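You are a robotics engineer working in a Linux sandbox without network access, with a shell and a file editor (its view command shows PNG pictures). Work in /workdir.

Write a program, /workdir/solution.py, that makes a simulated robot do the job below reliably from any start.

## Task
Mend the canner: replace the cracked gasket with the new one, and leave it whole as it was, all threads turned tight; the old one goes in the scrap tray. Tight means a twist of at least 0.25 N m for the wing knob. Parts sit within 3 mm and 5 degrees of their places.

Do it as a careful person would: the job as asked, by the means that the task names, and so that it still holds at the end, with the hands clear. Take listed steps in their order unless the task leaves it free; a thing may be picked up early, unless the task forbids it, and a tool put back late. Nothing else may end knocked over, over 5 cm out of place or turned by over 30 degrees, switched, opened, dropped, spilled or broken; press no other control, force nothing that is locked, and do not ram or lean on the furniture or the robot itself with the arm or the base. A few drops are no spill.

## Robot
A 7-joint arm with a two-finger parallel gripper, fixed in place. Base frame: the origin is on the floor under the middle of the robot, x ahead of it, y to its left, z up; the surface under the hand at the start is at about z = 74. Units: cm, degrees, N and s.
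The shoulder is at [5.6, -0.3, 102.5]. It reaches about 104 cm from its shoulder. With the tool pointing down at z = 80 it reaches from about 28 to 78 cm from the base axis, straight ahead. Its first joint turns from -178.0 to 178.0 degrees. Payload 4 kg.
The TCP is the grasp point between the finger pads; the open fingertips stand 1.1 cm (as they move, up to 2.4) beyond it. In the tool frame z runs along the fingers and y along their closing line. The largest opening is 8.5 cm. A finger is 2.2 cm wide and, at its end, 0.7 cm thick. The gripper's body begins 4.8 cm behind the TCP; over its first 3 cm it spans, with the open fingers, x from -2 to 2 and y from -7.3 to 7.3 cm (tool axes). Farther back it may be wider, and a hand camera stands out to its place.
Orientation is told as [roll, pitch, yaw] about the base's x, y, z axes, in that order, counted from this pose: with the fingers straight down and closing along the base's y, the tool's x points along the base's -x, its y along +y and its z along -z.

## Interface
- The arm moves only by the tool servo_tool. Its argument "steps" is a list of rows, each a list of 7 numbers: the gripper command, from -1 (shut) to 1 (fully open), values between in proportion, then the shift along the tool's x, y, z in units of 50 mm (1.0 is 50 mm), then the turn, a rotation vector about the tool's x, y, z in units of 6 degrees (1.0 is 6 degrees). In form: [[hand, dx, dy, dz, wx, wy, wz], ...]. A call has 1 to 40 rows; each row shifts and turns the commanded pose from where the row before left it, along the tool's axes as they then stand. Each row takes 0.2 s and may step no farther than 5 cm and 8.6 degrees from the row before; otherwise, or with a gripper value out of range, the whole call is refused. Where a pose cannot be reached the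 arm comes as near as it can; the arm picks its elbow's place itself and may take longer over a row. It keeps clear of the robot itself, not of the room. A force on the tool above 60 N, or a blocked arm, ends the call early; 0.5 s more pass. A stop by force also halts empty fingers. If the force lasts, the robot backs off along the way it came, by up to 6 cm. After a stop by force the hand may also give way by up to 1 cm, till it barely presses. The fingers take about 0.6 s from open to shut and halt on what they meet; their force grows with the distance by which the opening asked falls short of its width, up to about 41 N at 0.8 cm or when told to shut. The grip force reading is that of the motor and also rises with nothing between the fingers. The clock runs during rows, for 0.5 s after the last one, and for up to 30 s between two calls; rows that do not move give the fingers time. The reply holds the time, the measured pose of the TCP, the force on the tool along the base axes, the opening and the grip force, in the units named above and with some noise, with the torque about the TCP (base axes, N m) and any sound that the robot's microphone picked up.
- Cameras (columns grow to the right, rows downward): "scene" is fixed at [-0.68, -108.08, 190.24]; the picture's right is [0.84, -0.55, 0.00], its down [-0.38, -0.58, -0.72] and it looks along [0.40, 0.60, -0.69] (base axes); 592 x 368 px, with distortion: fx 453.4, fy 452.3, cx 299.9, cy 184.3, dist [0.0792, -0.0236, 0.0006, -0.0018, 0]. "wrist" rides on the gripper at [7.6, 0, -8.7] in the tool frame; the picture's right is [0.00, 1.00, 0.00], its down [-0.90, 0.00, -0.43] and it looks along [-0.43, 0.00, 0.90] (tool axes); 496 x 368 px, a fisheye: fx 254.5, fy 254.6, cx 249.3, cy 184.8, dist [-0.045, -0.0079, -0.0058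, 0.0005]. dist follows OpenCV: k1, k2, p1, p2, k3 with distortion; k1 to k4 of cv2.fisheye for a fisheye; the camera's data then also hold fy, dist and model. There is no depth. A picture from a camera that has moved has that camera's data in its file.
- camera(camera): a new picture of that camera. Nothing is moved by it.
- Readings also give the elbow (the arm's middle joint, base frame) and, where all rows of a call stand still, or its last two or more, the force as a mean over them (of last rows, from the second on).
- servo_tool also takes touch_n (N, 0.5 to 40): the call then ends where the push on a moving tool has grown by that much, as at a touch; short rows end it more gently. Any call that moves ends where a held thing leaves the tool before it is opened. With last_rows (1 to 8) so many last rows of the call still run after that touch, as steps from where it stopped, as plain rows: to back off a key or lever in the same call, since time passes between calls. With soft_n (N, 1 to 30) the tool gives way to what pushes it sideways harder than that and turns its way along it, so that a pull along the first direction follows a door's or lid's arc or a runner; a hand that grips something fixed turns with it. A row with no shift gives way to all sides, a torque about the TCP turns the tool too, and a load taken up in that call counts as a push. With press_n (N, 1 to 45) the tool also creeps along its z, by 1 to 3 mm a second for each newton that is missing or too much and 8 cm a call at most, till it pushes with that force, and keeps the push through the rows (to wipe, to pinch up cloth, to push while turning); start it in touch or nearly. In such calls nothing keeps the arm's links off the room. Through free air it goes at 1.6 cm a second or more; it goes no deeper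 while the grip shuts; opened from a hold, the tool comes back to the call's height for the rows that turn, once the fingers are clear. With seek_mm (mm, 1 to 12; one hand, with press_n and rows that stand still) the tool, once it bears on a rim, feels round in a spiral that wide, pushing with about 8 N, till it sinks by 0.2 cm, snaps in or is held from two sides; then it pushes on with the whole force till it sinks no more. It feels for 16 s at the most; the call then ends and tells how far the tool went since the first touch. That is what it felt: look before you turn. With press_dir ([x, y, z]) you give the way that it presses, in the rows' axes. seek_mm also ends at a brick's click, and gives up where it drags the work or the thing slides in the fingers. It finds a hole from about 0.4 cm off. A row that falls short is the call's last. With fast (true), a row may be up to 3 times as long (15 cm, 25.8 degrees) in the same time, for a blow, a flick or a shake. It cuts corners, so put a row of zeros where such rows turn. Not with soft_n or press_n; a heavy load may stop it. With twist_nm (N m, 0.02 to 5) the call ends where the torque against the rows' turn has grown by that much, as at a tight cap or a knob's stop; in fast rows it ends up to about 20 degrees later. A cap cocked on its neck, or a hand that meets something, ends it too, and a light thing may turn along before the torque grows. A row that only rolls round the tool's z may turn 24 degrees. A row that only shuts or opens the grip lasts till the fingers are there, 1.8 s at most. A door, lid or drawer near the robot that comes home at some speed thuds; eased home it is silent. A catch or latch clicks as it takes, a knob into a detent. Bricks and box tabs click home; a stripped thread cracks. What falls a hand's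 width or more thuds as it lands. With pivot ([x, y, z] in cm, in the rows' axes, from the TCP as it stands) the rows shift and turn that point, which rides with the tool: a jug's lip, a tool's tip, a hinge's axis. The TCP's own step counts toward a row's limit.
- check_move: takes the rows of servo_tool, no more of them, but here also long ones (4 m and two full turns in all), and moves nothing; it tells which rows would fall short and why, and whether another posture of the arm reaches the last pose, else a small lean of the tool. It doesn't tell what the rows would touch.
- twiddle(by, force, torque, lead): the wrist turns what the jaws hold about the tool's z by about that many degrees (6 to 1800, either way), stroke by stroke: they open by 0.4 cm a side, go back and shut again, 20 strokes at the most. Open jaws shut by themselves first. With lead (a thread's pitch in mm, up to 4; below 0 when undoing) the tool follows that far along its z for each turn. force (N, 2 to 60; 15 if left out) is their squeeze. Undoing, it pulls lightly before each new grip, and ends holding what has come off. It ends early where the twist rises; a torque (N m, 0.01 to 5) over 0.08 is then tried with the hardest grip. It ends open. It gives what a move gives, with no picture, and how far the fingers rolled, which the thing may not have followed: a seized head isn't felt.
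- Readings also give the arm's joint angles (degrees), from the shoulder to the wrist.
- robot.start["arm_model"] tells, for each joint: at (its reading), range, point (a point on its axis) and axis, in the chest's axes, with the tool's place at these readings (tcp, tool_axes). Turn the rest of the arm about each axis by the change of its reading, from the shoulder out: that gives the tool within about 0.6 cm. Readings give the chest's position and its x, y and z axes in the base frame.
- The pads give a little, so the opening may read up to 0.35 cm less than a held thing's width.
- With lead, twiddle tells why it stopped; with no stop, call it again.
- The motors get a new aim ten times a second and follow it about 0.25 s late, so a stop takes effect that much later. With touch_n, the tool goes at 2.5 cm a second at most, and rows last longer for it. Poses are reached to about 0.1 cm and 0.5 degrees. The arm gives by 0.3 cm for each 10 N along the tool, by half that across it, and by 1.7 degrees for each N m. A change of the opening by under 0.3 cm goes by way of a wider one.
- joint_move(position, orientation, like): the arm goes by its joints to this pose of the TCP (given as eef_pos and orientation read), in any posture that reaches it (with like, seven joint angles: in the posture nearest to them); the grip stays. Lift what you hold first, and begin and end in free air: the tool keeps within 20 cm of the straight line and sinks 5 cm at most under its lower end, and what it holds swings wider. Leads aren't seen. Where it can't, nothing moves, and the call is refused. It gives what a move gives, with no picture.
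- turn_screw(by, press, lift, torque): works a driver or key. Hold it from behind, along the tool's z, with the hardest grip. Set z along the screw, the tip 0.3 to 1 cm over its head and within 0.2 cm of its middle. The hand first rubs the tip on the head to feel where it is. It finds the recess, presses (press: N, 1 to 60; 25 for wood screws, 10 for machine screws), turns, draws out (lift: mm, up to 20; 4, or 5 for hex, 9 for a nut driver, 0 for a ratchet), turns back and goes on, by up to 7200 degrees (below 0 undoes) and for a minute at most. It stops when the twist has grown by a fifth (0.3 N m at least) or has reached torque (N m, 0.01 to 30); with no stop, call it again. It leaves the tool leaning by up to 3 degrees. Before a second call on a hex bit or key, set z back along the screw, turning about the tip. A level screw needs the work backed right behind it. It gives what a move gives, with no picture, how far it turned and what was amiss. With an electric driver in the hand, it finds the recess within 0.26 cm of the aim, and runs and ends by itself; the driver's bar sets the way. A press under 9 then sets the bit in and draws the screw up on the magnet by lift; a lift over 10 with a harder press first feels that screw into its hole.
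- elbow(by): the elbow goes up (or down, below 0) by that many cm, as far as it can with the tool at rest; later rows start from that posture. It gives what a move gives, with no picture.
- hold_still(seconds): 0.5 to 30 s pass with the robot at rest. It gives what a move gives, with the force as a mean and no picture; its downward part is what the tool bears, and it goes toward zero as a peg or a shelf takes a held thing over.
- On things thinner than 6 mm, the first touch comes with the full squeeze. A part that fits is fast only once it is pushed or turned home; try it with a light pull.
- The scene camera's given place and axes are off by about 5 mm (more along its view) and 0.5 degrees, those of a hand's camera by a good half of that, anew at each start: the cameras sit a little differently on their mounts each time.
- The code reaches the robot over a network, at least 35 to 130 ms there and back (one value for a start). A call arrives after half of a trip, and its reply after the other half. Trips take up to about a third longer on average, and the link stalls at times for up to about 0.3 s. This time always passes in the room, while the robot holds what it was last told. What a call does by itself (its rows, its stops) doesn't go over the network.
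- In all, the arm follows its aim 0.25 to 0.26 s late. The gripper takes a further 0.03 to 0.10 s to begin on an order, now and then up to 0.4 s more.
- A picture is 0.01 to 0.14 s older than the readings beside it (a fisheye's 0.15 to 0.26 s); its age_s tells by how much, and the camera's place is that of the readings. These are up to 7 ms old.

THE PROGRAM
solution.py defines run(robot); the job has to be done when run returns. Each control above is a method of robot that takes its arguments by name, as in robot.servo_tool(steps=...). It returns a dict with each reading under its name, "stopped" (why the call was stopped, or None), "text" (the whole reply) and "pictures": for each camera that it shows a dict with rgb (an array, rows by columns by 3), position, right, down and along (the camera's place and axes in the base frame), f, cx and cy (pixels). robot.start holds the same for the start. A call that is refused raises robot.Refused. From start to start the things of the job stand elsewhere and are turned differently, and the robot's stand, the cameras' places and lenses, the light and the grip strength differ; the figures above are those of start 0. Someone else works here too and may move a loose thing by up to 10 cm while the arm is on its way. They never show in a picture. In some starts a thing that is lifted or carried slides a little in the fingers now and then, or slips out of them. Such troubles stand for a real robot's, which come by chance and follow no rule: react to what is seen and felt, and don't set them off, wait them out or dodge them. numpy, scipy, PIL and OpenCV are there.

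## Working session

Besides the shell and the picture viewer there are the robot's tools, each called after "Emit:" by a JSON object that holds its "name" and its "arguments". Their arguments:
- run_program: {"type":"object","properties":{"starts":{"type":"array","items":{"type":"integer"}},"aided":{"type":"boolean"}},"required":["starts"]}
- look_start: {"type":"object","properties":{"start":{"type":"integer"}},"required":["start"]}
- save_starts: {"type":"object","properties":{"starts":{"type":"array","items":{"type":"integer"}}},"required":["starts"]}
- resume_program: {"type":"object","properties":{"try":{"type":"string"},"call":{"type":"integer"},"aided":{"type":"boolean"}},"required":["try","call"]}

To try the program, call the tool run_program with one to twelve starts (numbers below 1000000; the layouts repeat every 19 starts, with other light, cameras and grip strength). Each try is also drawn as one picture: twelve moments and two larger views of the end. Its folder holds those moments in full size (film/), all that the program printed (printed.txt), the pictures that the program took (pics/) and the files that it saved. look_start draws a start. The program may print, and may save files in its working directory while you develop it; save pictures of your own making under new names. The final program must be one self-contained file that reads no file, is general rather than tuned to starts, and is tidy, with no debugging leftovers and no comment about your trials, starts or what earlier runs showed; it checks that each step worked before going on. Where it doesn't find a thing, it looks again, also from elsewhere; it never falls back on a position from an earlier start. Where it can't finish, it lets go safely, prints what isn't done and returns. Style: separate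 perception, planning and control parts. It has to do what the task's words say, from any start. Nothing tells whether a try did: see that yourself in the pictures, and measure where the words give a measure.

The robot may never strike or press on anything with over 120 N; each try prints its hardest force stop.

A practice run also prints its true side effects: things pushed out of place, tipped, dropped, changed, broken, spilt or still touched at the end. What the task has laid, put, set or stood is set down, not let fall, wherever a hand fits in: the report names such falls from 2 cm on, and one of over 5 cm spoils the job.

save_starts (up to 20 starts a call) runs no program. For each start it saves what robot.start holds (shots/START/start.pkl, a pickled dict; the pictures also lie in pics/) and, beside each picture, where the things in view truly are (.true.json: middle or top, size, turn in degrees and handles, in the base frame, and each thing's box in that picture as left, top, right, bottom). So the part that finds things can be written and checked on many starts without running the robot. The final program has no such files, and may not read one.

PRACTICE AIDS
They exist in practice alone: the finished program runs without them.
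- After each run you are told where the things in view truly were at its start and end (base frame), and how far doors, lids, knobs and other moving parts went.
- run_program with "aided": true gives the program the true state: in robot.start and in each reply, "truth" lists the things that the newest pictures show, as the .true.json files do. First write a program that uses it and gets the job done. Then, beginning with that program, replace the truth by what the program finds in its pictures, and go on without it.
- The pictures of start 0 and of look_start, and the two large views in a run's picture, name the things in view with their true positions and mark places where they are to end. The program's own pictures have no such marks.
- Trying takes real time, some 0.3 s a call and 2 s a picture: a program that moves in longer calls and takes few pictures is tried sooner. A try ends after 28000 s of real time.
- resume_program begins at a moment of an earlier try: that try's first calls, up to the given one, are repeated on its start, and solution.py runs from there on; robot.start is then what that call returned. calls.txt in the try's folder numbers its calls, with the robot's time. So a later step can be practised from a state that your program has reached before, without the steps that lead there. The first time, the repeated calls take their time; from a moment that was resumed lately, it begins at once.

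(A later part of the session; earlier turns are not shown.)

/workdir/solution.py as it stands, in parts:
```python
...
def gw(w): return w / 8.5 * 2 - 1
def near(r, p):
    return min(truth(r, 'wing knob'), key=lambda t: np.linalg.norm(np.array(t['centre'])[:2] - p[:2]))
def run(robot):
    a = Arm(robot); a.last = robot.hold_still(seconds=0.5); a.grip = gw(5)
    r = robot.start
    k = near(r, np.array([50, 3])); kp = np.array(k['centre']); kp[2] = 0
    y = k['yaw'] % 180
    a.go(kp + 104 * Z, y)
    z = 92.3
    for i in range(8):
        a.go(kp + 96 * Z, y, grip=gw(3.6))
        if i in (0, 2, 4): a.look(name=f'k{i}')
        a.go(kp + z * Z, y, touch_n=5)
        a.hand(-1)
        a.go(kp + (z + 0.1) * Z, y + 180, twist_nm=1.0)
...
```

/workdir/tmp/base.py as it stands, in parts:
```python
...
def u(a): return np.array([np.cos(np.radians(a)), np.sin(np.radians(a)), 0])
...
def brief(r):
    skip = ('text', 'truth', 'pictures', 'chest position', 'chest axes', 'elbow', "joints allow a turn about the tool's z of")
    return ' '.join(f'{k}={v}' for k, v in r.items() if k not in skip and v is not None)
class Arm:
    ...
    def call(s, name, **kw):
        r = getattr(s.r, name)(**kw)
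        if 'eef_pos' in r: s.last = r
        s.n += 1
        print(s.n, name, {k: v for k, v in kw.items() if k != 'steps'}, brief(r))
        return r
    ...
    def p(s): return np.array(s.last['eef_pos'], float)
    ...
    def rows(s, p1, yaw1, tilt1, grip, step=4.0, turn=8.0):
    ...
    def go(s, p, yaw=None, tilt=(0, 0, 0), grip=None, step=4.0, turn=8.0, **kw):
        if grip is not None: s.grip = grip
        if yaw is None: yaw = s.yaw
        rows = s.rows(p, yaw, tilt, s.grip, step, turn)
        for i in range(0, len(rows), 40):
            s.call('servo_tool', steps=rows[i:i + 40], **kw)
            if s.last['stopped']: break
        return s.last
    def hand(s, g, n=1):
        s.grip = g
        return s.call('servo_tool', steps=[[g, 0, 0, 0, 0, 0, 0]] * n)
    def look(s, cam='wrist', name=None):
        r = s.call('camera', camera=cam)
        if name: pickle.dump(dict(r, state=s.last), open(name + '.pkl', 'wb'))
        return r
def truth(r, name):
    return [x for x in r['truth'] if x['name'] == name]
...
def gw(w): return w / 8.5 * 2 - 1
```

```bash
cd /workdir; ls runs; sed -e 's/joint angles=.*\]//' runs/005*/printed.txt | cut -c1-300 | head -100
```

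```text
002_start0
003_start5
004_start0
005_start0
1 servo_tool {} clock=27.9 eef_pos=[52.56, 3.48, 103.78] orientation=[-0.3, 0.3, 113.8] wrist_force=[-0.3, -0.5, 0.1] ft_torque=[-0.03, -0.06, 0.01] opening=5.05 finger_force=0.0  stops so far=1
2 servo_tool {} clock=28.8 eef_pos=[53.21, 3.03, 96.18] orientation=[0.2, -0.2, 113.8] wrist_force=[0.5, -0.1, -0.9] ft_torque=[-0.01, 0.01, -0.02] opening=3.66 finger_force=0.0  stops so far=1
3 camera {'camera': 'wrist'} taken=
4 servo_tool {'touch_n': 5} clock=31.0 eef_pos=[52.94, 3.15, 92.39] orientation=[-0.1, 0.2, 114.3] wrist_force=[-0.4, 0.5, 0.4] ft_torque=[-0.01, -0.02, 0.03] opening=3.66 finger_force=0.1  stops so far=1
5 servo_tool {} clock=32.0 eef_pos=[52.92, 3.14, 92.41] orientation=[-0.1, 0.2, 114.3] wrist_force=[-1.4, 0.0, 0.4] mean force=[-0.39, 0.0, 0.56] ft_torque=[0.01, 0.0, -0.01] opening=2.4 finger_force=40.5  stops so far=1
6 servo_tool {'twist_nm': 1.0} clock=37.1 eef_pos=[52.88, 3.16, 92.43] orientation=[0.2, 0.2, -65.8] wrist_force=[1.3, 2.2, 6.5] ft_torque=[-0.09, -0.03, -0.08] opening=2.2 finger_force=40.8  stops so far=1
{'name': 'wing knob', 'centre': [52.9, 3.1, 91.1], 'size': [5.0, 2.4, 2.8], 'yaw': 91.0, 'tilt': 0, 'foot_top_z': [89.7, 92.5]}
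7 hold_still {'seconds': 0.5} clock=38.2 eef_pos=[52.88, 3.15, 92.43] orientation=[0.1, 0.2, -65.7] wrist_force=[2.3, 2.1, 5.2] mean force=[2.26, 2.62, 5.02] ft_torque=[-0.06, 0.06, -0.01] opening=2.2 finger_force=41.0  stops so far=1
8 servo_tool {} clock=39.7 eef_pos=[52.89, 3.15, 92.43] orientation=[0.1, 0.2, -65.7] wrist_force=[3.4, 2.8, 0.9] mean force=[2.75, 3.15, 1.02] ft_torque=[-0.03, 0.04, -0.03] opening=2.2 finger_force=40.7  stops so far=1
{'name': 'wing knob', 'centre': [52.9, 3.1, 91.1], 'size': [5.0, 2.4, 2.8], 'yaw': 91.0, 'tilt': 0, 'foot_top_z': [89.7, 92.5]}
9 servo_tool {'touch_n': 5} stopped=stopped in row 3: the force on the tool changed by as much as was asked; the commanded pose now lies on the row's line, as far along as the tool got clock=41.0 eef_pos=[52.75, 3.02, 92.44] orientation=[0.0, 0.2, -65.8] wrist_force=[0.6, 0.2, 1.2] ft_torque=[-0.03,
{'name': 'wing knob', 'centre': [52.8, 3.0, 91.1], 'size': [5.0, 2.4, 2.8], 'yaw': 91.0, 'tilt': 0, 'foot_top_z': [89.7, 92.5]}
10 servo_tool {} clock=41.9 eef_pos=[52.74, 2.95, 92.43] orientation=[-0.3, 0.0, -66.2] wrist_force=[-0.2, -0.3, 0.7] mean force=[0.0, -0.22, 0.09] ft_torque=[0.01, 0.01, -0.02] opening=3.66 finger_force=0.1  stops so far=1
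11 servo_tool {} clock=42.7 eef_pos=[52.6, 3.03, 95.98] orientation=[0.1, -0.3, -66.2] wrist_force=[0.1, 0.0, 0.0] ft_torque=[0.04, 0.01, 0.02] opening=3.66 finger_force=0.1  stops so far=1
12 servo_tool {} clock=47.8 eef_pos=[53.13, 3.2, 96.0] orientation=[-0.1, -0.1, 113.8] wrist_force=[0.5, 0.4, -0.5] ft_torque=[-0.03, 0.0, 0.0] opening=3.66 finger_force=0.0  stops so far=1
13 servo_tool {'touch_n': 5} clock=49.8 eef_pos=[52.53, 2.91, 92.49] orientation=[0.0, -0.1, 114.0] wrist_force=[0.0, -0.4, 1.2] ft_torque=[-0.03, -0.01, -0.01] opening=3.66 finger_force=0.0  stops so far=1
14 servo_tool {} clock=50.8 eef_pos=[52.72, 2.97, 92.54] orientation=[-0.3, -0.1, 114.1] wrist_force=[2.7, 0.5, -0.7] mean force=[1.92, 0.8, 0.06] ft_torque=[0.06, -0.06, 0.01] opening=2.23 finger_force=41.1  stops so far=1
15 servo_tool {'twist_nm': 1.0} clock=56.0 eef_pos=[52.86, 3.01, 92.6] orientation=[-0.6, -0.2, -65.7] wrist_force=[-6.3, -4.3, 6.4] ft_torque=[0.08, -0.05, -0.05] opening=2.23 finger_force=40.7  stops so far=1
{'name': 'wing knob', 'centre': [52.8, 3.0, 91.1], 'size': [5.0, 2.4, 2.8], 'yaw': -89.0, 'tilt': 0, 'foot_top_z': [89.7, 92.6]}
16 hold_still {'seconds': 0.5} clock=57.1 eef_pos=[52.86, 3.02, 92.6] orientation=[-0.7, -0.2, -65.7] wrist_force=[-5.9, -3.4, 4.9] mean force=[-6.34, -3.57, 5.13] ft_torque=[0.03, -0.04, -0.04] opening=2.23 finger_force=40.9  stops so far=1
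17 servo_tool {} clock=58.7 eef_pos=[52.87, 3.02, 92.6] orientation=[-0.7, -0.2, -65.6] wrist_force=[-5.5, -3.7, 3.5] mean force=[-5.74, -3.39, 2.97] ft_torque=[0.07, -0.06, -0.02] opening=2.23 finger_force=40.9  stops so far=1
{'name': 'wing knob', 'centre': [52.8, 3.1, 91.1], 'size': [5.0, 2.4, 2.8], 'yaw': -89.0, 'tilt': 0, 'foot_top_z': [89.7, 92.6]}
18 servo_tool {'touch_n': 5} stopped=stopped in row 3: the force on the tool changed by as much as was asked; the commanded pose now lies on the row's line, as far along as the tool got clock=60.0 eef_pos=[52.87, 3.03, 92.6] orientation=[-0.5, -0.1, -65.9] wrist_force=[-0.1, 0.0, -0.6] ft_torque=[0.
{'name': 'wing knob', 'centre': [52.8, 3.1, 91.1], 'size': [5.0, 2.4, 2.8], 'yaw': -89.0, 'tilt': 0, 'foot_top_z': [89.7, 92.6]}
19 servo_tool {} clock=60.9 eef_pos=[52.87, 3.03, 92.61] orientation=[-0.4, -0.1, -65.9] wrist_force=[-0.5, -0.5, 0.3] mean force=[-0.39, -0.31, -0.04] ft_torque=[-0.02, 0.04, 0.01] opening=3.62 finger_force=0.0  stops so far=1
20 servo_tool {} clock=61.7 eef_pos=[52.91, 3.0, 95.96] orientation=[-0.4, -0.1, -65.9] wrist_force=[-0.6, 0.7, 0.0] ft_torque=[-0.01, 0.0, 0.0] opening=3.62 finger_force=0.1  stops so far=1
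21 servo_tool {} clock=66.8 eef_pos=[52.87, 3.15, 96.06] orientation=[-0.3, -0.1, 113.7] wrist_force=[0.1, 0.2, 1.3] ft_torque=[-0.01, 0.01, -0.01] opening=3.62 finger_force=0.0  stops so far=1
22 camera {'camera': 'wrist'} taken=
23 servo_tool {'touch_n': 5} clock=68.9 eef_pos=[52.76, 3.07, 92.37] orientation=[-0.2, -0.1, 114.4] wrist_force=[-0.3, -0.2, 1.3] ft_torque=[-0.04, -0.02, -0.01] opening=3.62 finger_force=0.0  stops so far=1
24 servo_tool {} clock=69.9 eef_pos=[52.81, 3.09, 92.42] orientation=[0.1, 0.2, 114.4] wrist_force=[1.3, 0.2, 1.3] mean force=[0.75, 0.43, 0.8] ft_torque=[0.03, -0.03, 0.03] opening=2.2 finger_force=41.2  stops so far=1
25 servo_tool {'twist_nm': 1.0} clock=75.0 eef_pos=[52.82, 3.04, 92.45] orientation=[0.1, 0.1, -66.0] wrist_force=[-1.9, 0.4, 3.1] ft_torque=[-0.03, 0.06, -0.04] opening=2.2 finger_force=40.6  stops so far=1
{'name': 'wing knob', 'centre': [52.8, 3.1, 91.2], 'size': [5.0, 2.4, 2.8], 'yaw': 91.0, 'tilt': 0, 'foot_top_z': [89.8, 92.6]}
26 hold_still {'seconds': 0.5} clock=76.1 eef_pos=[52.83, 3.04, 92.45] orientation=[0.1, 0.1, -66.0] wrist_force=[-2.1, 0.9, 1.7] mean force=[-1.6, 1.16, 2.67] ft_torque=[0.0, 0.05, -0.05] opening=2.2 finger_force=40.7  stops so far=1
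27 servo_tool {} clock=77.6 eef_pos=[52.83, 3.04, 92.46] orientation=[0.1, 0.1, -66.1] wrist_force=[-0.9, 1.5, 0.3] mean force=[-2.43, 1.2, 0.85] ft_torque=[0.02, 0.07, -0.01] opening=2.2 finger_force=41.2  stops so far=1
{'name': 'wing knob', 'centre': [52.8, 3.1, 91.2], 'size': [5.0, 2.4, 2.8], 'yaw': 91.0, 'tilt': 0, 'foot_top_z': [89.8, 92.6]}
28 servo_tool {'touch_n': 5} stopped=stopped in row 3: the force on the tool changed by as much as was asked; the commanded pose now lies on the row's line, as far along as the tool got clock=78.8 eef_pos=[52.83, 3.04, 92.46] orientation=[0.1, 0.1, -66.0] wrist_force=[-1.0, 0.4, -0.6] ft_torque=[0.0
{'name': 'wing knob', 'centre': [52.8, 3.1, 91.2], 'size': [5.0, 2.4, 2.8], 'yaw': 91.0, 'tilt': 0, 'foot_top_z': [89.8, 92.6]}
29 servo_tool {} clock=79.8 eef_pos=[52.91, 3.0, 92.5] orientation=[0.1, 0.1, -66.1] wrist_force=[0.6, -0.4, -0.3] mean force=[-0.03, 0.37, 0.08] ft_torque=[-0.01, 0.03, 0.01] opening=3.64 finger_force=0.0  stops so far=1
30 servo_tool {} clock=80.5 eef_pos=[52.88, 3.05, 95.97] orientation=[0.2, 0.1, -66.0] wrist_force=[-0.4, -0.4, 0.3] ft_torque=[0.06, 0.03, 0.0] opening=3.64 finger_force=0.1  stops so far=1
31 servo_tool {} clock=85.7 eef_pos=[52.99, 3.24, 95.8] orientation=[0.1, 0.0, 113.7] wrist_force=[-0.2, 0.5, -0.7] ft_torque=[-0.07, 0.01, -0.04] opening=3.64 finger_force=0.0  stops so far=1
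32 servo_tool {'touch_n': 5} clock=87.6 eef_pos=[52.87, 3.02, 92.42] orientation=[0.2, 0.0, 114.0] wrist_force=[0.2, -1.0, 0.7] ft_torque=[0.04, 0.0, 0.0] opening=3.64 finger_force=0.1  stops so far=1
33 servo_tool {} clock=88.7 eef_pos=[52.85, 3.01, 92.45] orientation=[0.2, 0.0, 114.0] wrist_force=[-0.9, 0.0, -0.1] mean force=[-0.51, 0.03, 0.23] ft_torque=[-0.02, 0.03, 0.03] opening=2.2 finger_force=40.9  stops so far=1
34 servo_tool {'twist_nm': 1.0} clock=94.0 eef_pos=[52.74, 3.07, 92.51] orientation=[0.1, 0.0, -65.7] wrist_force=[-1.3, 1.4, -11.5] ft_torque=[-0.01, -0.03, -0.04] opening=2.2 finger_force=40.9  stops so far=1
{'name': 'wing knob', 'centre': [52.8, 3.0, 91.3], 'size': [5.0, 2.4, 2.8], 'yaw': -89.0, 'tilt': 0, 'foot_top_z': [89.9, 92.7]}
35 hold_still {'seconds': 0.5} clock=95.0 eef_pos=[52.74, 3.07, 92.51] orientation=[0.1, 0.1, -65.9] wrist_force=[-0.2, 1.4, -10.4] mean force=[-1.01, 0.89, -10.56] ft_torque=[0.0, -0.02, 0.05] opening=2.2 finger_force=41.0  stops so far=1
36 servo_tool {} clock=96.6 eef_pos=[52.75, 3.07, 92.51] orientation=[0.1, 0.1, -65.8] wrist_force=[-1.9, 0.6, -11.3] mean force=[-2.26, 1.58, -11.45] ft_torque=[0.05, -0.03, 0.03] opening=2.2 finger_force=40.9  stops so far=1
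{'name': 'wing knob', 'centre': [52.8, 3.0, 91.3], 'size': [5.0, 2.4, 2.8], 'yaw': -89.0, 'tilt': 0, 'foot_top_z': [89.9, 92.7]}
37 servo_tool {} clock=98.4 eef_pos=[52.75, 3.07, 92.52] orientation=[0.1, 0.1, -65.9] wrist_force=[-0.4, 0.0, -0.2] mean force=[-0.36, 0.01, -0.17] ft_torque=[0.02, -0.01, -0.02] opening=3.65 finger_force=0.1  stops so far=1
38 servo_tool {} clock=99.2 eef_pos=[52.86, 3.29, 96.63] orientation=[0.2, 0.1, -66.0] wrist_force=[0.7, 0.9, -0.2] ft_torque=[-0.01, 0.03, 0.04] opening=3.65 finger_force=0.1  stops so far=1
39 servo_tool {} clock=104.3 eef_pos=[53.14, 2.83, 95.86] orientation=[0.3, 0.2, 113.9] wrist_force=[-0.3, -0.3, 1.1] ft_torque=[-0.02, -0.02, 0.0] opening=3.65 finger_force=0.1  stops so far=1
40 camera {'camera': 'wrist'} taken=
41 servo_tool {'touch_n': 5} clock=106.2 eef_pos=[52.67, 3.16, 92.74] orientation=[-0.1, 0.0, 114.1] wrist_force=[0.6, 0.9, 0.5] ft_torque=[0.0, 0.01, -0.02] opening=3.65 finger_force=0.0  stops so far=1
42 servo_tool {} clock=107.2 eef_pos=[52.69, 3.17, 92.76] orientation=[-0.2, 0.0, 114.1] wrist_force=[1.7, 0.6, 0.0] mean force=[0.32, 0.3, 0.4] ft_torque=[-0.01, -0.07, -0.02] opening=2.21 finger_force=40.6  stops so far=1
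43 servo_tool {'twist_nm': 1.0} clock=112.3 eef_pos=[52.85, 2.88, 92.8] orientation=[-0.5, -0.2, -66.2] wrist_force=[-4.8, -2.1, 7.0] ft_torque=[0.08, -0.05, -0.07] opening=2.21 finger_force=40.5  stops so far=1
{'name': 'wing knob', 'centre': [52.8, 3.0, 91.4], 'size': [5.0, 2.4, 2.8], 'yaw': 91.0, 'tilt': 0, 'foot_top_z': [90.0, 92.8]}
44 hold_still {'seconds': 0.5} clock=113.4 eef_pos=[52.85, 2.88, 92.8] orientation=[-0.5, -0.2, -66.2] wrist_force=[-4.7, -1.5, 6.5] mean force=[-4.8, -1.4, 6.73] ft_torque=[0.02, -0.06, -0.03] opening=2.21 finger_force=40.6  stops so far=1
45 servo_tool {} clock=114.9 eef_pos=[52.85, 2.88, 92.8] orientation=[-0.5, -0.1, -66.2] wrist_force=[-3.9, -1.5, 2.6] mean force=[-4.14, -1.36, 3.06] ft_torque=[0.0, -0.06, -0.03] opening=2.21 finger_force=40.8  stops so far=1
{'name': 'wing knob', 'centre': [52.8, 3.0, 91.4], 'size': [5.0, 2.4, 2.8], 'yaw': 91.0, 'tilt': 0, 'foot_top_z': [90.0, 92.8]}
46 servo_tool {'touch_n': 5} stopped=stopped in row 3: the force on the tool changed by as much as was asked; the commanded pose now lies on the row's line, as far along as the tool got clock=116.2 eef_pos=[52.86, 2.88, 92.8] orientation=[-0.5, -0.1, -66.2] wrist_force=[-1.8, -1.6, 0.8] ft_torque=[-
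{'name': 'wing knob', 'centre': [52.8, 3.0, 91.4], 'size': [5.0, 2.4, 2.8], 'yaw': 91.0, 'tilt': 0, 'foot_top_z': [90.0, 92.8]}
47 servo_tool {} clock=117.2 eef_pos=[53.1, 3.08, 92.82] orientation=[-0.1, 0.2, -66.2] wrist_force=[-0.2, 0.0, -0.7] mean force=[-0.68, -0.72, 0.1] ft_torque=[-0.01, -0.01, 0.02] opening=3.65 finger_force=0.1  stops so far=1
48 servo_tool {} clock=117.9 eef_pos=[52.75, 3.03, 95.92] orientation=[0.3, -0.2, -66.1] wrist_force=[-0.2, -1.2, 0.0] ft_torque=[-0.02, 0.02, 0.03] opening=3.65 finger_force=0.0  stops so far=1
49 servo_tool {} clock=123.1 eef_pos=[53.03, 3.18, 95.93] orientation=[-0.2, -0.1, 114.2] wrist_force=[0.0, -0.3, -0.1] ft_torque=[-0.01, -0.01, 0.0] opening=3.65 finger_force=0.1  stops so far=1
50 servo_tool {'touch_n': 5} clock=124.9 eef_pos=[52.74, 2.92, 92.71] orientation=[0.4, 0.1, 114.3] wrist_force=[0.0, 0.6, -0.6] ft_torque=[-0.01, -0.01, -0.03] opening=3.65 finger_force=0.0  stops so far=1
51 servo_tool {} clock=125.9 eef_pos=[52.79, 2.95, 92.73] orientation=[0.3, 0.1, 113.8] wrist_force=[1.5, -0.1, 0.6] mean force=[0.97, 0.08, -0.21] ft_torque=[0.01, -0.05, 0.02] opening=2.2 finger_force=41.0  stops so far=1
52 servo_tool {'twist_nm': 1.0} clock=131.0 eef_pos=[52.74, 3.11, 92.81] orientation=[-0.2, -0.2, -65.7] wrist_force=[-6.0, -2.1, 2.7] ft_torque=[-0.21, 0.12, -0.07] opening=2.2 finger_force=40.1  stops so far=1
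{'name': 'wing knob', 'centre': [52.8, 3.0, 91.4], 'size': [5.0, 2.4, 2.8], 'yaw': -89.0, 'tilt': 0, 'foot_top_z': [90.0, 92.9]}
53 hold_still {'seconds': 0.5} clock=132.1 eef_pos=[52.74, 3.11, 92.81] orientation=[-0.2, -0.2, -65.7] wrist_force=[-6.0, -1.9, 3.0] mean force=[-5.18, -2.32, 2.78] ft_torque=[-0.17, 0.08, -0.03] opening=2.2 finger_force=41.0  stops so far=1
54 servo_tool {} clock=133.6 eef_pos=[52.77, 3.14, 92.81] orientation=[-0.3, -0.2, -65.7] wrist_force=[-5.9, -3.6, 1.4] mean force=[-5.82, -3.13, 0.85] ft_torque=[-0.14, 0.06, -0.06] opening=2.2 finger_force=41.0  stops so far=1
{'name': 'wing knob', 'centre': [52.8, 3.1, 91.4], 'size': [5.0, 2.4, 2.8], 'yaw': -89.0, 'tilt': 0, 'foot_top_z': [90.0, 92.9]}
55 servo_tool {'touch_n': 5} stopped=stopped in row 3: the force on the tool changed by as much as was asked; the commanded pose now lies on the row's line, as far along as the tool got clock=134.9 eef_pos=[52.77, 3.15, 92.81] orientation=[-0.3, -0.1, -65.5] wrist_force=[-4.2, -1.3, -0.3] ft_torque=
{'name': 'wing knob', 'centre': [52.8, 3.1, 91.5], 'size': [5.0, 2.4, 2.8], 'yaw': -88.0, 'tilt': 0, 'foot_top_z': [90.0, 92.9]}
56 servo_tool {} clock=136.3 eef_pos=[52.77, 3.14, 92.81] orientation=[-0.2, -0.1, -65.5] wrist_force=[-0.6, -0.8, 0.0] mean force=[-0.46, 0.09, 0.09] ft_torque=[-0.02, 0.03, 0.0] opening=3.66 finger_force=0.1  stops so far=1
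57 servo_tool {} clock=137.0 eef_pos=[52.87, 3.3, 95.95] orientation=[0.3, 0.1, -66.0] wrist_force=[0.0, -0.4, 0.2] ft_torque=[-0.03, 0.03, 0.0] opening=3.66 finger_force=0.1  stops so far=1
58 servo_tool {} clock=142.2 eef_pos=[53.14, 2.84, 95.96] orientation=[-0.2, -0.1, 113.7] wrist_force=[-0.1, 0.1, 0.7] ft_torque=[0.01, -0.02, 0.01] opening=3.66 finger_force=0.0  stops so far=1
59 servo_tool {'touch_n': 5} clock=144.1 eef_pos=[53.09, 3.36, 92.71] orientation=[-0.1, -0.1, 114.5] wrist_force=[-0.2, -0.2, -0.2] ft_torque=[-0.04, -0.05, 0.0] opening=3.66 finger_force=0.0  stops so far=1
60 servo_tool {} clock=145.0 eef_pos=[52.84, 3.22, 92.72] orientation=[0.3, -0.2, 114.5] wrist_force=[-4.0, -1.8, 1.3] mean force=[-3.47, -0.97, 0.98] ft_torque=[-0.06, 0.1, 0.0] opening=2.21 finger_force=41.1  stops so far=1
61 servo_tool {'twist_nm': 1.0} clock=150.2 eef_pos=[52.91, 3.06, 92.78] orientation=[0.1, -0.1, -66.3] wrist_force=[-4.8, -0.2, 0.2] ft_torque=[0.01, -0.05, -0.01] opening=2.21 finger_force=40.5  stops so far=1
{'name': 'wing knob', 'centre': [52.9, 3.1, 91.5], 'size': [5.0, 2.4, 2.8], 'yaw': 91.0, 'tilt': 0, 'foot_top_z': [90.1, 92.9]}
62 hold_still {'seconds': 0.5} clock=151.2 eef_pos=[52.91, 3.06, 92.78] orientation=[0.0, -0.1, -66.3] wrist_force=[-3.9, -0.4, 1.0] mean force=[-3.91, -0.03, 0.56] ft_torque=[0.01, -0.03, -0.06] opening=2.21 finger_force=41.0  stops so far=1
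63 servo_tool {} clock=152.8 eef_pos=[52.91, 3.06, 92.78] orientation=[0.1, -0.1, -66.3] wrist_force=[-2.4, 1.3, -4.3] mean force=[-2.11, 1.43, -3.74] ft_torque=[-0.01, -0.09, -0.02] opening=2.21 finger_force=40.6  stops so far=1
{'name': 'wing knob', 'centre': [52.9, 3.1, 91.5], 'size': [5.0, 2.4, 2.8], 'yaw': 91.0, 'tilt': 0, 'foot_top_z': [90.1, 92.9]}
64 servo_tool {} clock=154.1 eef_pos=[52.91, 3.05, 92.79] orientation=[0.2, -0.1, -66.3] wrist_force=[1.5, 1.0, 0.8] mean force=[-0.25, 0.23, 0.15] ft_torque=[0.01, -0.02, 0.01] opening=3.64 finger_force=0.1  stops so far=1
65 servo_tool {} clock=155.1 eef_pos=[52.87, 2.92, 96.27] orientation=[0.2, -0.1, -66.3] wrist_force=[-0.1, -0.3, 0.7] ft_torque=[0.01, -0.01, -0.03] opening=3.64 finger_force=0.0  stops so far=1
66 servo_tool {} clock=160.2 eef_pos=[52.99, 3.3, 95.94] orientation=[0.3, -0.2, 114.1] wrist_force=[-0.9, 1.2, 0.1] ft_torque=[-0.02, 0.02, 0.02] opening=3.64 finger_force=0.0  stops so far=1
67 servo_tool {'touch_n': 5} clock=162.0 eef_pos=[52.88, 3.2, 92.68] orientation=[0.2, 0.2, 114.2] wrist_force=[0.1, -0.3, -0.1] ft_torque=[0.01, -0.03, -0.02] opening=3.64 finger_force=0.1  stops so far=1
68 servo_tool {} clock=163.0 eef_pos=[52.85, 3.17, 92.79] orientation=[-0.2, 0.0, 114.3] wrist_force=[-1.8, -1.6, 1.0] mean force=[-0.51, -0.16, 0.24] ft_torque=[-0.05, 0.0, 0.03] opening=2.26 finger_force=40.9  stops so far=1
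69 servo_tool {'twist_nm': 1.0} clock=168.1 eef_pos=[52.89, 3.12, 92.88] orientation=[0.0, 0.0, -66.2] wrist_force=[-3.4, 0.8, 2.9] ft_torque=[-0.04, -0.01, -0.01] opening=2.26 finger_force=41.3  stops so far=1
{'name': 'wing knob', 'centre': [52.9, 3.2, 91.6], 'size': [5.0, 2.4, 2.8], 'yaw': -90.0, 'tilt': 0, 'foot_top_z': [90.2, 93.0]}
70 hold_still {'seconds': 0.5} clock=169.2 eef_pos=[52.89, 3.12, 92.87] orientation=[-0.2, 0.1, -66.2] wrist_force=[-3.0, 0.8, 2.9] mean force=[-3.06, 1.47, 2.24] ft_torque=[-0.08, 0.06, -0.05] opening=2.26 finger_force=40.8  stops so far=1
71 servo_tool {} clock=170.7 eef_pos=[52.9, 3.12, 92.87] orientation=[-0.2, 0.1, -66.2] wrist_force=[-2.6, 1.6, 0.0] mean force=[-2.69, 1.47, 0.61] ft_torque=[-0.03, 0.1, -0.03] opening=2.26 finger_force=40.4  stops so far=1
{'name': 'wing knob', 'centre': [52.9, 3.2, 91.6], 'size': [5.0, 2.4, 2.8], 'yaw': -90.0, 'tilt': 0, 'foot_top_z': [90.2, 93.0]}
72 servo_tool {'touch_n': 5} stopped=stopped in row 3: the force on the tool changed by as much as was asked; the commanded pose now lies on the row's line, as far along as the tool got clock=171.8 eef_pos=[52.89, 3.12, 92.87] orientation=[-0.2, 0.0, -66.4] wrist_force=[-0.6, 0.3, -1.0] ft_torque=[0
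{'name': 'wing knob', 'centre': [52.9, 3.2, 91.6], 'size': [5.0, 2.4, 2.8], 'yaw': -90.0, 'tilt': 0, 'foot_top_z': [90.2, 93.0]}
73 servo_tool {} clock=172.8 eef_pos=[52.89, 3.12, 92.88] orientation=[-0.2, 0.0, -66.4] wrist_force=[0.3, -0.5, 1.3] mean force=[0.01, -0.38, 0.19] ft_torque=[0.03, 0.0, 0.0] opening=3.62 finger_force=0.1  stops so far=1
74 servo_tool {} clock=173.6 eef_pos=[52.8, 3.31, 96.08] orientation=[0.1, -0.4, -66.4] wrist_force=[-0.8, 0.3, -0.8] ft_torque=[0.01, -0.01, 0.0] opening=3.62 finger_force=0.1  stops so far=1
```

```bash
cd /workdir; python3 - <<'E'
s=open('tmp/base.py').read()
s=s.replace('''    return ' '.join(f'{k}={v}' for k, v in r.items() if k not in skip and v is not None)''','''    ab = {'clock':'t','eef_pos':'p','orientation':'o','wrist_force':'F','mean force':'mF','ft_torque':'T','opening':'w','finger_force':'g'}
    return ' '.join(f'{ab.get(k,k)}={str(v).replace(", ",",")[:70]}' for k, v in r.items() if k not in skip + ('joint angles', 'stops so far', 'taken') and not k.startswith('stopped in') and v is not None)''')
s=s.replace("print(s.n, name, {k: v for k, v in kw.items() if k != 'steps'}, brief(r))","print(s.n, name[:5], *[f'{k}={v}' for k, v in kw.items() if k != 'steps'], brief(r))")
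s+='''
def near(r, p):
    return min(truth(r, 'wing knob'), key=lambda t: np.linalg.norm(np.array(t['centre'])[:2] - p[:2]))
def pk(r, p):
    t = near(r, p); print('      knob', t['centre'], t['yaw'], t['tilt'], t['foot_top_z'], 'pot', truth(r, 'canner pot')[0]['centre'], truth(r, 'canner pot')[0]['yaw'])
def shifts(a, pts):
    R = a.R; p = a.p; rows = []
    for q in pts:
        rows.append([a.grip, *map(float, R.T @ (q - p) / 5), 0, 0, 0]); p = q
    return rows
def roll(a, deg, per=24):
    n = int(np.ceil(abs(deg) / per))
    return [[a.grip, 0, 0, 0, 0, 0, -deg / n / 6]] * n
'''
open('tmp/base.py','w').write(s)
E
cat tmp/base.py > solution.py; cat >> solution.py <<'E'
def run(robot):
    a = Arm(robot); a.last = robot.hold_still(seconds=0.5); a.grip = gw(5)
    r = robot.start
    k = near(r, np.array([50, 3])); kp = np.array(k['centre']); kp[2] = 0
    y = k['yaw'] % 180
    a.go(kp + 100 * Z, y)
    a.go(kp + 95 * Z, y, grip=gw(3.6))
    a.go(kp + 92.3 * Z, y, touch_n=5)
    a.hand(-1)
    for i in range(7):
        a.call('servo_tool', steps=roll(a, 8)); pk(a.last, kp)
    a.call('servo_tool', steps=roll(a, 48)); pk(a.last, kp)
    a.hand(gw(3.6))
    a.go(kp + 96.5 * Z)
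    a.call('servo_tool', steps=[[-1, 0, 0, 0, 0, 0, 104 / 6 / 5]] * 5); a.grip = -1
    a.look(name='k0')
    a.go(kp + 93.0 * Z, touch_n=2, step=0.5)   # tip on top of the knob
    a.go(kp + 96.0 * Z)
    ang = near(a.last, kp)['yaw'] + 90
    rho = 2.1; z = 91.5 + 2.4
    a.go(kp + 96.0 * Z + rho * u(ang))
    a.go(kp + z * Z + rho * u(ang), touch_n=3)
    for per in (12, 8, 8):
        pts = [kp + (z + 0.15 * i / per) * Z + rho * u(ang + 360 * i / per) for i in range(1, per + 1)]
        z += 0.15
        a.call('servo_tool', steps=shifts(a, pts)); pk(a.last, kp)
    a.look(name='k1')
    per = 12
    for j in range(9):
        pts = [kp + (z + 0.15 * i / per) * Z + rho * u(ang + 360 * i / per) for i in range(1, per // 2 + 1)]
        z += 0.075; ang += 180
        a.call('servo_tool', steps=shifts(a, pts)); pk(a.last, kp)
    a.look(name='k2')
E
```

```text
(no output)
```

Emit:
{"name": "resume_program", "arguments": {"try": "004_start0", "call": 24, "aided": true}}

```text
start 0: the program ran to its end; ended at 70 s after 35 calls; force stops 0; side effects: none; picture: runs/006_start0/film.png
truly, at the start (base frame, cm): canner pot middle [75.1, -3.7, 82.3], turned -66.0 degrees; gasket middle [41.5, 3.2, 74.6], turned -163.0 degrees; canner lid middle [75.1, -3.7, 92.9], turned -66.0 degrees; wing knob middle [85.9, 1.2, 91.0], turned -66.0 degrees; wing knob middle [62.8, 3.5, 91.0], turned -66.0 degrees; wing knob middle [72.4, -17.7, 91.0], turned -66.0 degrees; cracked gasket middle [73.7, -4.3, 88.1], turned -66.0 degrees; canner scrap top [42.6, -47.9, 74.4], turned -90.0 degrees
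truly, at the end (base frame, cm): canner pot middle [67.8, -4.0, 82.3], turned -78.0 degrees; gasket middle [41.5, 3.2, 74.6], turned -163.0 degrees; canner lid middle [67.7, -3.9, 92.9], turned -78.0 degrees; wing knob middle [79.4, -1.5, 91.0], turned -78.0 degrees; wing knob middle [57.3, 5.7, 91.1], turned -176.0 degrees; wing knob middle [62.1, -17.0, 91.0], turned -78.0 degrees; cracked gasket middle [66.3, -4.3, 88.1], turned -78.0 degrees; canner scrap top [42.6, -47.9, 74.4], turned -90.0 degrees
-0.01] w=0.0 g=30.1
19 servo t=45.7 p=[52.35,5.14,95.9] o=[0.4,-0.2,114.0] F=[-1.0,-0.8,0.1] T=[-0.02,0.04,0.01] w=0.0 g=29.6
20 servo touch_n=3 t=47.0 p=[52.28,5.15,93.93] o=[0.1,0.2,114.0] F=[0.1,-0.4,-0.7] T=[0.01,0.0,0.0] w=0.0 g=29.7
21 servo t=50.0 p=[52.41,5.45,94.06] o=[-0.1,0.1,114.2] F=[-0.2,0.0,-0.3] T=[0.0,0.0,0.02] w=0.0 g=30.3
      knob [54.7, 2.9, 91.1] -178.0 0 [89.7, 92.5] pot [66.6, -4.8, 82.3] -68.0
22 servo t=52.2 p=[52.29,4.94,94.36] o=[-0.1,0.1,114.2] F=[0.4,0.3,0.8] T=[-0.02,-0.02,-0.01] w=0.0 g=30.8
      knob [57.3, 5.7, 91.1] -154.0 0 [89.7, 92.5] pot [67.8, -4.0, 82.3] -78.0
23 servo t=54.3 p=[52.41,5.05,94.26] o=[0.0,0.1,114.2] F=[-0.1,0.3,-0.4] T=[-0.01,-0.03,-0.01] w=0.0 g=30.2
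      knob [57.3, 5.7, 91.1] -169.0 0 [89.7, 92.5] pot [67.8, -4.0, 82.3] -78.0
24 camer camera=wrist 
25 servo t=56.3 p=[53.33,1.24,94.29] o=[0.0,0.1,114.2] F=[-0.7,-1.5,0.3] T=[-0.01,0.02,0.0] w=0.0 g=29.7
      knob [57.3, 5.7, 91.1] -169.0 0 [89.7, 92.5] pot [67.8, -4.0, 82.3] -78.0
26 servo t=58.0 p=[52.53,4.95,94.52] o=[-0.1,0.1,114.2] F=[-0.7,-0.2,0.2] T=[0.0,-0.05,0.06] w=0.0 g=30.7
      knob [57.3, 5.7, 91.1] -176.0 0 [89.7, 92.5] pot [67.8, -4.0, 82.3] -78.0
27 servo t=59.8 p=[53.35,1.22,94.52] o=[0.1,0.1,114.2] F=[0.0,0.4,0.5] T=[0.05,-0.01,0.03] w=0.0 g=29.8
      knob [57.3, 5.7, 91.1] -176.0 0 [89.7, 92.5] pot [67.8, -4.0, 82.3] -78.0
28 servo t=61.5 p=[52.46,5.14,94.78] o=[-0.1,0.1,114.2] F=[0.5,-0.4,-0.2] T=[0.03,0.02,0.03] w=0.0 g=29.8
      knob [57.3, 5.7, 91.1] -176.0 0 [89.7, 92.5] pot [67.8, -4.0, 82.3] -78.0
29 servo t=63.3 p=[53.24,0.82,94.72] o=[0.1,0.0,114.2] F=[0.4,1.0,0.6] T=[0.0,-0.01,0.0] w=0.0 g=30.3
      knob [57.3, 5.7, 91.1] -176.0 0 [89.7, 92.5] pot [67.8, -4.0, 82.3] -78.0
30 servo t=65.1 p=[52.56,5.25,94.8] o=[-0.1,0.1,114.2] F=[-0.9,-0.8,0.6] T=[-0.04,0.0,0.02] w=0.0 g=30.0
      knob [57.3, 5.7, 91.1] -176.0 0 [89.7, 92.5] pot [67.8, -4.0, 82.3] -78.0
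31 servo t=66.8 p=[53.42,1.02,94.8] o=[0.1,0.0,114.2] F=[0.5,0.9,0.2] T=[0.01,-0.03,0.0] w=0.0 g=29.8
      knob [57.3, 5.7, 91.1] -176.0 0 [89.7, 92.5] pot [67.8, -4.0, 82.3] -78.0
32 servo t=68.6 p=[52.3,5.47,95.0] o=[-0.1,0.1,114.2] F=[0.3,0.1,0.1] T=[-0.01,-0.05,0.01] w=0.0 g=29.8
      knob [57.3, 5.7, 91.1] -176.0 0 [89.7, 92.5] pot [67.8, -4.0, 82.3] -78.0
33 servo t=70.3 p=[53.5,0.9,95.1] o=[0.1,0.0,114.2] F=[-0.4,-0.8,0.2] T=[0.01,0.03,0.03] w=0.0 g=29.3
      knob [57.3, 5.7, 91.1] -176.0 0 [89.7, 92.5] pot [67.8, -4.0, 82.3] -78.0
34 camer camera=wrist
```

```bash
cd /workdir; cat runs/006*/printed.txt | cut -c1-200 | head -70
```

```text
1 servo t=27.9 p=[52.64,3.41,99.83] o=[-0.4,0.5,113.8] F=[-0.4,-0.8,0.3] T=[0.0,-0.07,0.01] w=5.05 g=0.0
2 servo t=28.9 p=[53.07,3.12,95.08] o=[0.2,-0.2,113.9] F=[0.8,-0.1,-1.1] T=[-0.01,0.04,-0.02] w=3.66 g=0.0
3 servo touch_n=5 t=30.5 p=[52.97,3.14,92.37] o=[0.3,-0.2,113.9] F=[0.3,-0.6,-0.6] T=[0.01,0.0,0.02] w=3.66 g=0.0
4 servo t=31.5 p=[52.94,3.15,92.39] o=[0.3,-0.2,114.4] F=[-1.3,0.8,1.1] mF=[-0.42,0.35,0.65] T=[-0.04,0.01,-0.01] w=2.4 g=40.9
5 servo t=32.2 p=[53.0,3.06,92.38] o=[0.1,-0.2,122.0] F=[-0.5,-0.3,1.6] T=[-0.01,0.02,-0.12] w=2.35 g=40.7
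      knob [52.9, 3.1, 91.0] -66.0 0 [89.6, 92.4] pot [65.1, -4.1, 82.3] -66.0
6 servo t=33.0 p=[52.99,3.08,92.37] o=[-0.1,-0.1,130.0] F=[1.8,1.2,2.0] T=[0.04,-0.05,-0.01] w=2.29 g=40.7
      knob [52.9, 3.1, 91.0] -66.0 0 [89.6, 92.4] pot [65.1, -4.1, 82.3] -66.0
7 servo t=33.7 p=[52.98,3.11,92.37] o=[0.1,0.1,137.7] F=[1.2,2.1,2.7] T=[0.04,-0.06,-0.35] w=2.21 g=40.4
      knob [52.9, 3.1, 91.0] -65.0 0 [89.6, 92.4] pot [65.1, -4.1, 82.3] -66.0
8 servo t=34.5 p=[52.86,3.0,92.37] o=[0.0,0.2,145.3] F=[3.2,2.2,0.2] T=[0.05,-0.07,-0.26] w=2.26 g=40.8
      knob [52.8, 3.0, 91.0] -58.0 0 [89.6, 92.4] pot [65.1, -4.2, 82.3] -66.0
9 servo t=35.3 p=[52.87,3.0,92.37] o=[-0.1,0.0,154.0] F=[2.3,1.7,1.1] T=[-0.01,0.05,-0.18] w=2.26 g=40.8
      knob [52.8, 3.0, 91.0] -49.0 0 [89.6, 92.4] pot [65.1, -4.2, 82.3] -66.0
10 servo t=36.0 p=[52.87,3.0,92.37] o=[-0.1,0.1,162.0] F=[3.3,0.9,3.2] T=[-0.01,0.08,-0.09] w=2.26 g=41.0
      knob [52.8, 3.0, 91.0] -41.0 0 [89.6, 92.4] pot [65.1, -4.2, 82.3] -66.0
11 servo t=36.8 p=[52.86,3.01,92.38] o=[-0.2,0.2,170.2] F=[4.7,2.3,1.8] T=[0.06,-0.02,-0.03] w=2.26 g=40.3
      knob [52.8, 3.0, 91.0] -33.0 0 [89.6, 92.4] pot [65.1, -4.2, 82.3] -66.0
12 servo t=37.9 p=[52.83,3.03,92.4] o=[0.3,0.1,-141.9] F=[3.1,1.8,1.5] T=[-0.08,-0.18,-0.02] w=2.26 g=40.7
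      knob [52.8, 3.0, 91.0] 15.0 0 [89.6, 92.4] pot [65.1, -4.2, 82.3] -66.0
13 servo t=38.8 p=[52.75,2.96,92.28] o=[-0.2,-0.1,-141.9] F=[0.0,-0.4,1.2] mF=[0.43,0.28,0.35] T=[-0.01,-0.02,-0.01] w=3.63 g=0.1
14 servo t=39.8 p=[53.08,3.08,96.37] o=[0.2,0.1,-141.9] F=[0.3,0.0,0.9] T=[0.02,-0.01,0.04] w=3.63 g=0.1
15 servo t=41.9 p=[52.93,3.06,96.58] o=[0.1,0.2,114.0] F=[0.1,-0.8,1.1] T=[0.01,0.0,-0.01] w=0.0 g=30.0
16 camer camera=wrist 
17 servo touch_n=2 stopped=stopped in row 7: the force on the tool changed by as much as was aske t=44.0 p=[52.83,3.09,93.85] o=[0.1,0.2,114.1] F=[0.5,0.3,-0.4] T=[-0.01,-0.01,0.01] w=0.0 g=30.3
18 servo t=44.8 p=[52.96,2.98,96.05] o=[-0.4,-0.1,114.1] F=[0.9,-0.3,0.3] T=[0.0,0.02,-0.01] w=0.0 g=30.1
19 servo t=45.7 p=[52.35,5.14,95.9] o=[0.4,-0.2,114.0] F=[-1.0,-0.8,0.1] T=[-0.02,0.04,0.01] w=0.0 g=29.6
20 servo touch_n=3 t=47.0 p=[52.28,5.15,93.93] o=[0.1,0.2,114.0] F=[0.1,-0.4,-0.7] T=[0.01,0.0,0.0] w=0.0 g=29.7
21 servo t=50.0 p=[52.41,5.45,94.06] o=[-0.1,0.1,114.2] F=[-0.2,0.0,-0.3] T=[0.0,0.0,0.02] w=0.0 g=30.3
      knob [54.7, 2.9, 91.1] -178.0 0 [89.7, 92.5] pot [66.6, -4.8, 82.3] -68.0
22 servo t=52.2 p=[52.29,4.94,94.36] o=[-0.1,0.1,114.2] F=[0.4,0.3,0.8] T=[-0.02,-0.02,-0.01] w=0.0 g=30.8
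      knob [57.3, 5.7, 91.1] -154.0 0 [89.7, 92.5] pot [67.8, -4.0, 82.3] -78.0
23 servo t=54.3 p=[52.41,5.05,94.26] o=[0.0,0.1,114.2] F=[-0.1,0.3,-0.4] T=[-0.01,-0.03,-0.01] w=0.0 g=30.2
      knob [57.3, 5.7, 91.1] -169.0 0 [89.7, 92.5] pot [67.8, -4.0, 82.3] -78.0
24 camer camera=wrist 
25 servo t=56.3 p=[53.33,1.24,94.29] o=[0.0,0.1,114.2] F=[-0.7,-1.5,0.3] T=[-0.01,0.02,0.0] w=0.0 g=29.7
      knob [57.3, 5.7, 91.1] -169.0 0 [89.7, 92.5] pot [67.8, -4.0, 82.3] -78.0
26 servo t=58.0 p=[52.53,4.95,94.52] o=[-0.1,0.1,114.2] F=[-0.7,-0.2,0.2] T=[0.0,-0.05,0.06] w=0.0 g=30.7
      knob [57.3, 5.7, 91.1] -176.0 0 [89.7, 92.5] pot [67.8, -4.0, 82.3] -78.0
27 servo t=59.8 p=[53.35,1.22,94.52] o=[0.1,0.1,114.2] F=[0.0,0.4,0.5] T=[0.05,-0.01,0.03] w=0.0 g=29.8
      knob [57.3, 5.7, 91.1] -176.0 0 [89.7, 92.5] pot [67.8, -4.0, 82.3] -78.0
28 servo t=61.5 p=[52.46,5.14,94.78] o=[-0.1,0.1,114.2] F=[0.5,-0.4,-0.2] T=[0.03,0.02,0.03] w=0.0 g=29.8
      knob [57.3, 5.7, 91.1] -176.0 0 [89.7, 92.5] pot [67.8, -4.0, 82.3] -78.0
29 servo t=63.3 p=[53.24,0.82,94.72] o=[0.1,0.0,114.2] F=[0.4,1.0,0.6] T=[0.0,-0.01,0.0] w=0.0 g=30.3
      knob [57.3, 5.7, 91.1] -176.0 0 [89.7, 92.5] pot [67.8, -4.0, 82.3] -78.0
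30 servo t=65.1 p=[52.56,5.25,94.8] o=[-0.1,0.1,114.2] F=[-0.9,-0.8,0.6] T=[-0.04,0.0,0.02] w=0.0 g=30.0
      knob [57.3, 5.7, 91.1] -176.0 0 [89.7, 92.5] pot [67.8, -4.0, 82.3] -78.0
31 servo t=66.8 p=[53.42,1.02,94.8] o=[0.1,0.0,114.2] F=[0.5,0.9,0.2] T=[0.01,-0.03,0.0] w=0.0 g=29.8
      knob [57.3, 5.7, 91.1] -176.0 0 [89.7, 92.5] pot [67.8, -4.0, 82.3] -78.0
32 servo t=68.6 p=[52.3,5.47,95.0] o=[-0.1,0.1,114.2] F=[0.3,0.1,0.1] T=[-0.01,-0.05,0.01] w=0.0 g=29.8
      knob [57.3, 5.7, 91.1] -176.0 0 [89.7, 92.5] pot [67.8, -4.0, 82.3] -78.0
33 servo t=70.3 p=[53.5,0.9,95.1] o=[0.1,0.0,114.2] F=[-0.4,-0.8,0.2] T=[0.01,0.03,0.03] w=0.0 g=29.3
      knob [57.3, 5.7, 91.1] -176.0 0 [89.7, 92.5] pot [67.8, -4.0, 82.3] -78.0
34 camer camera=wrist 
```

```bash
cd /workdir; ls runs/006*/pics; python3 - <<'E'
import cv2, numpy as np, glob
def crop(f,cx,cy,r=45,rot=False,s=6):
    im=cv2.imread(f)
    if rot: im=im[::-1,::-1].copy()
    im=cv2.copyMakeBorder(im,r,r,r,r,0)
    c=im[cy:cy+2*r,cx:cx+2*r]
    c=(255*(c/255.)**0.6).astype(np.uint8)
    return cv2.resize(c,(540,540),interpolation=cv2.INTER_CUBIC)
P='runs/002_start0/pics/'
a=[crop(P+'004_wrist.png',72,150,35,True),crop(P+'016_wrist.png',240,140,45,True),crop(P+'010_wrist.png',210,92,28,True)]
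fs=sorted(glob.glob('runs/006*/pics/*wrist.png'))[-3:]
b=[crop(fs[0],248,200,70),crop(fs[1],248,200,150),crop('runs/003_start5/pics/033_wrist.png',248,240,60)]
cv2.imwrite('tmp/a.png',np.vstack([np.hstack(a),np.hstack(b)]))
E
```

```text
030_scene.json
030_scene.png
050_wrist.json
050_wrist.png
060_wrist.json
060_wrist.png
073_wrist.json
073_wrist.png
```

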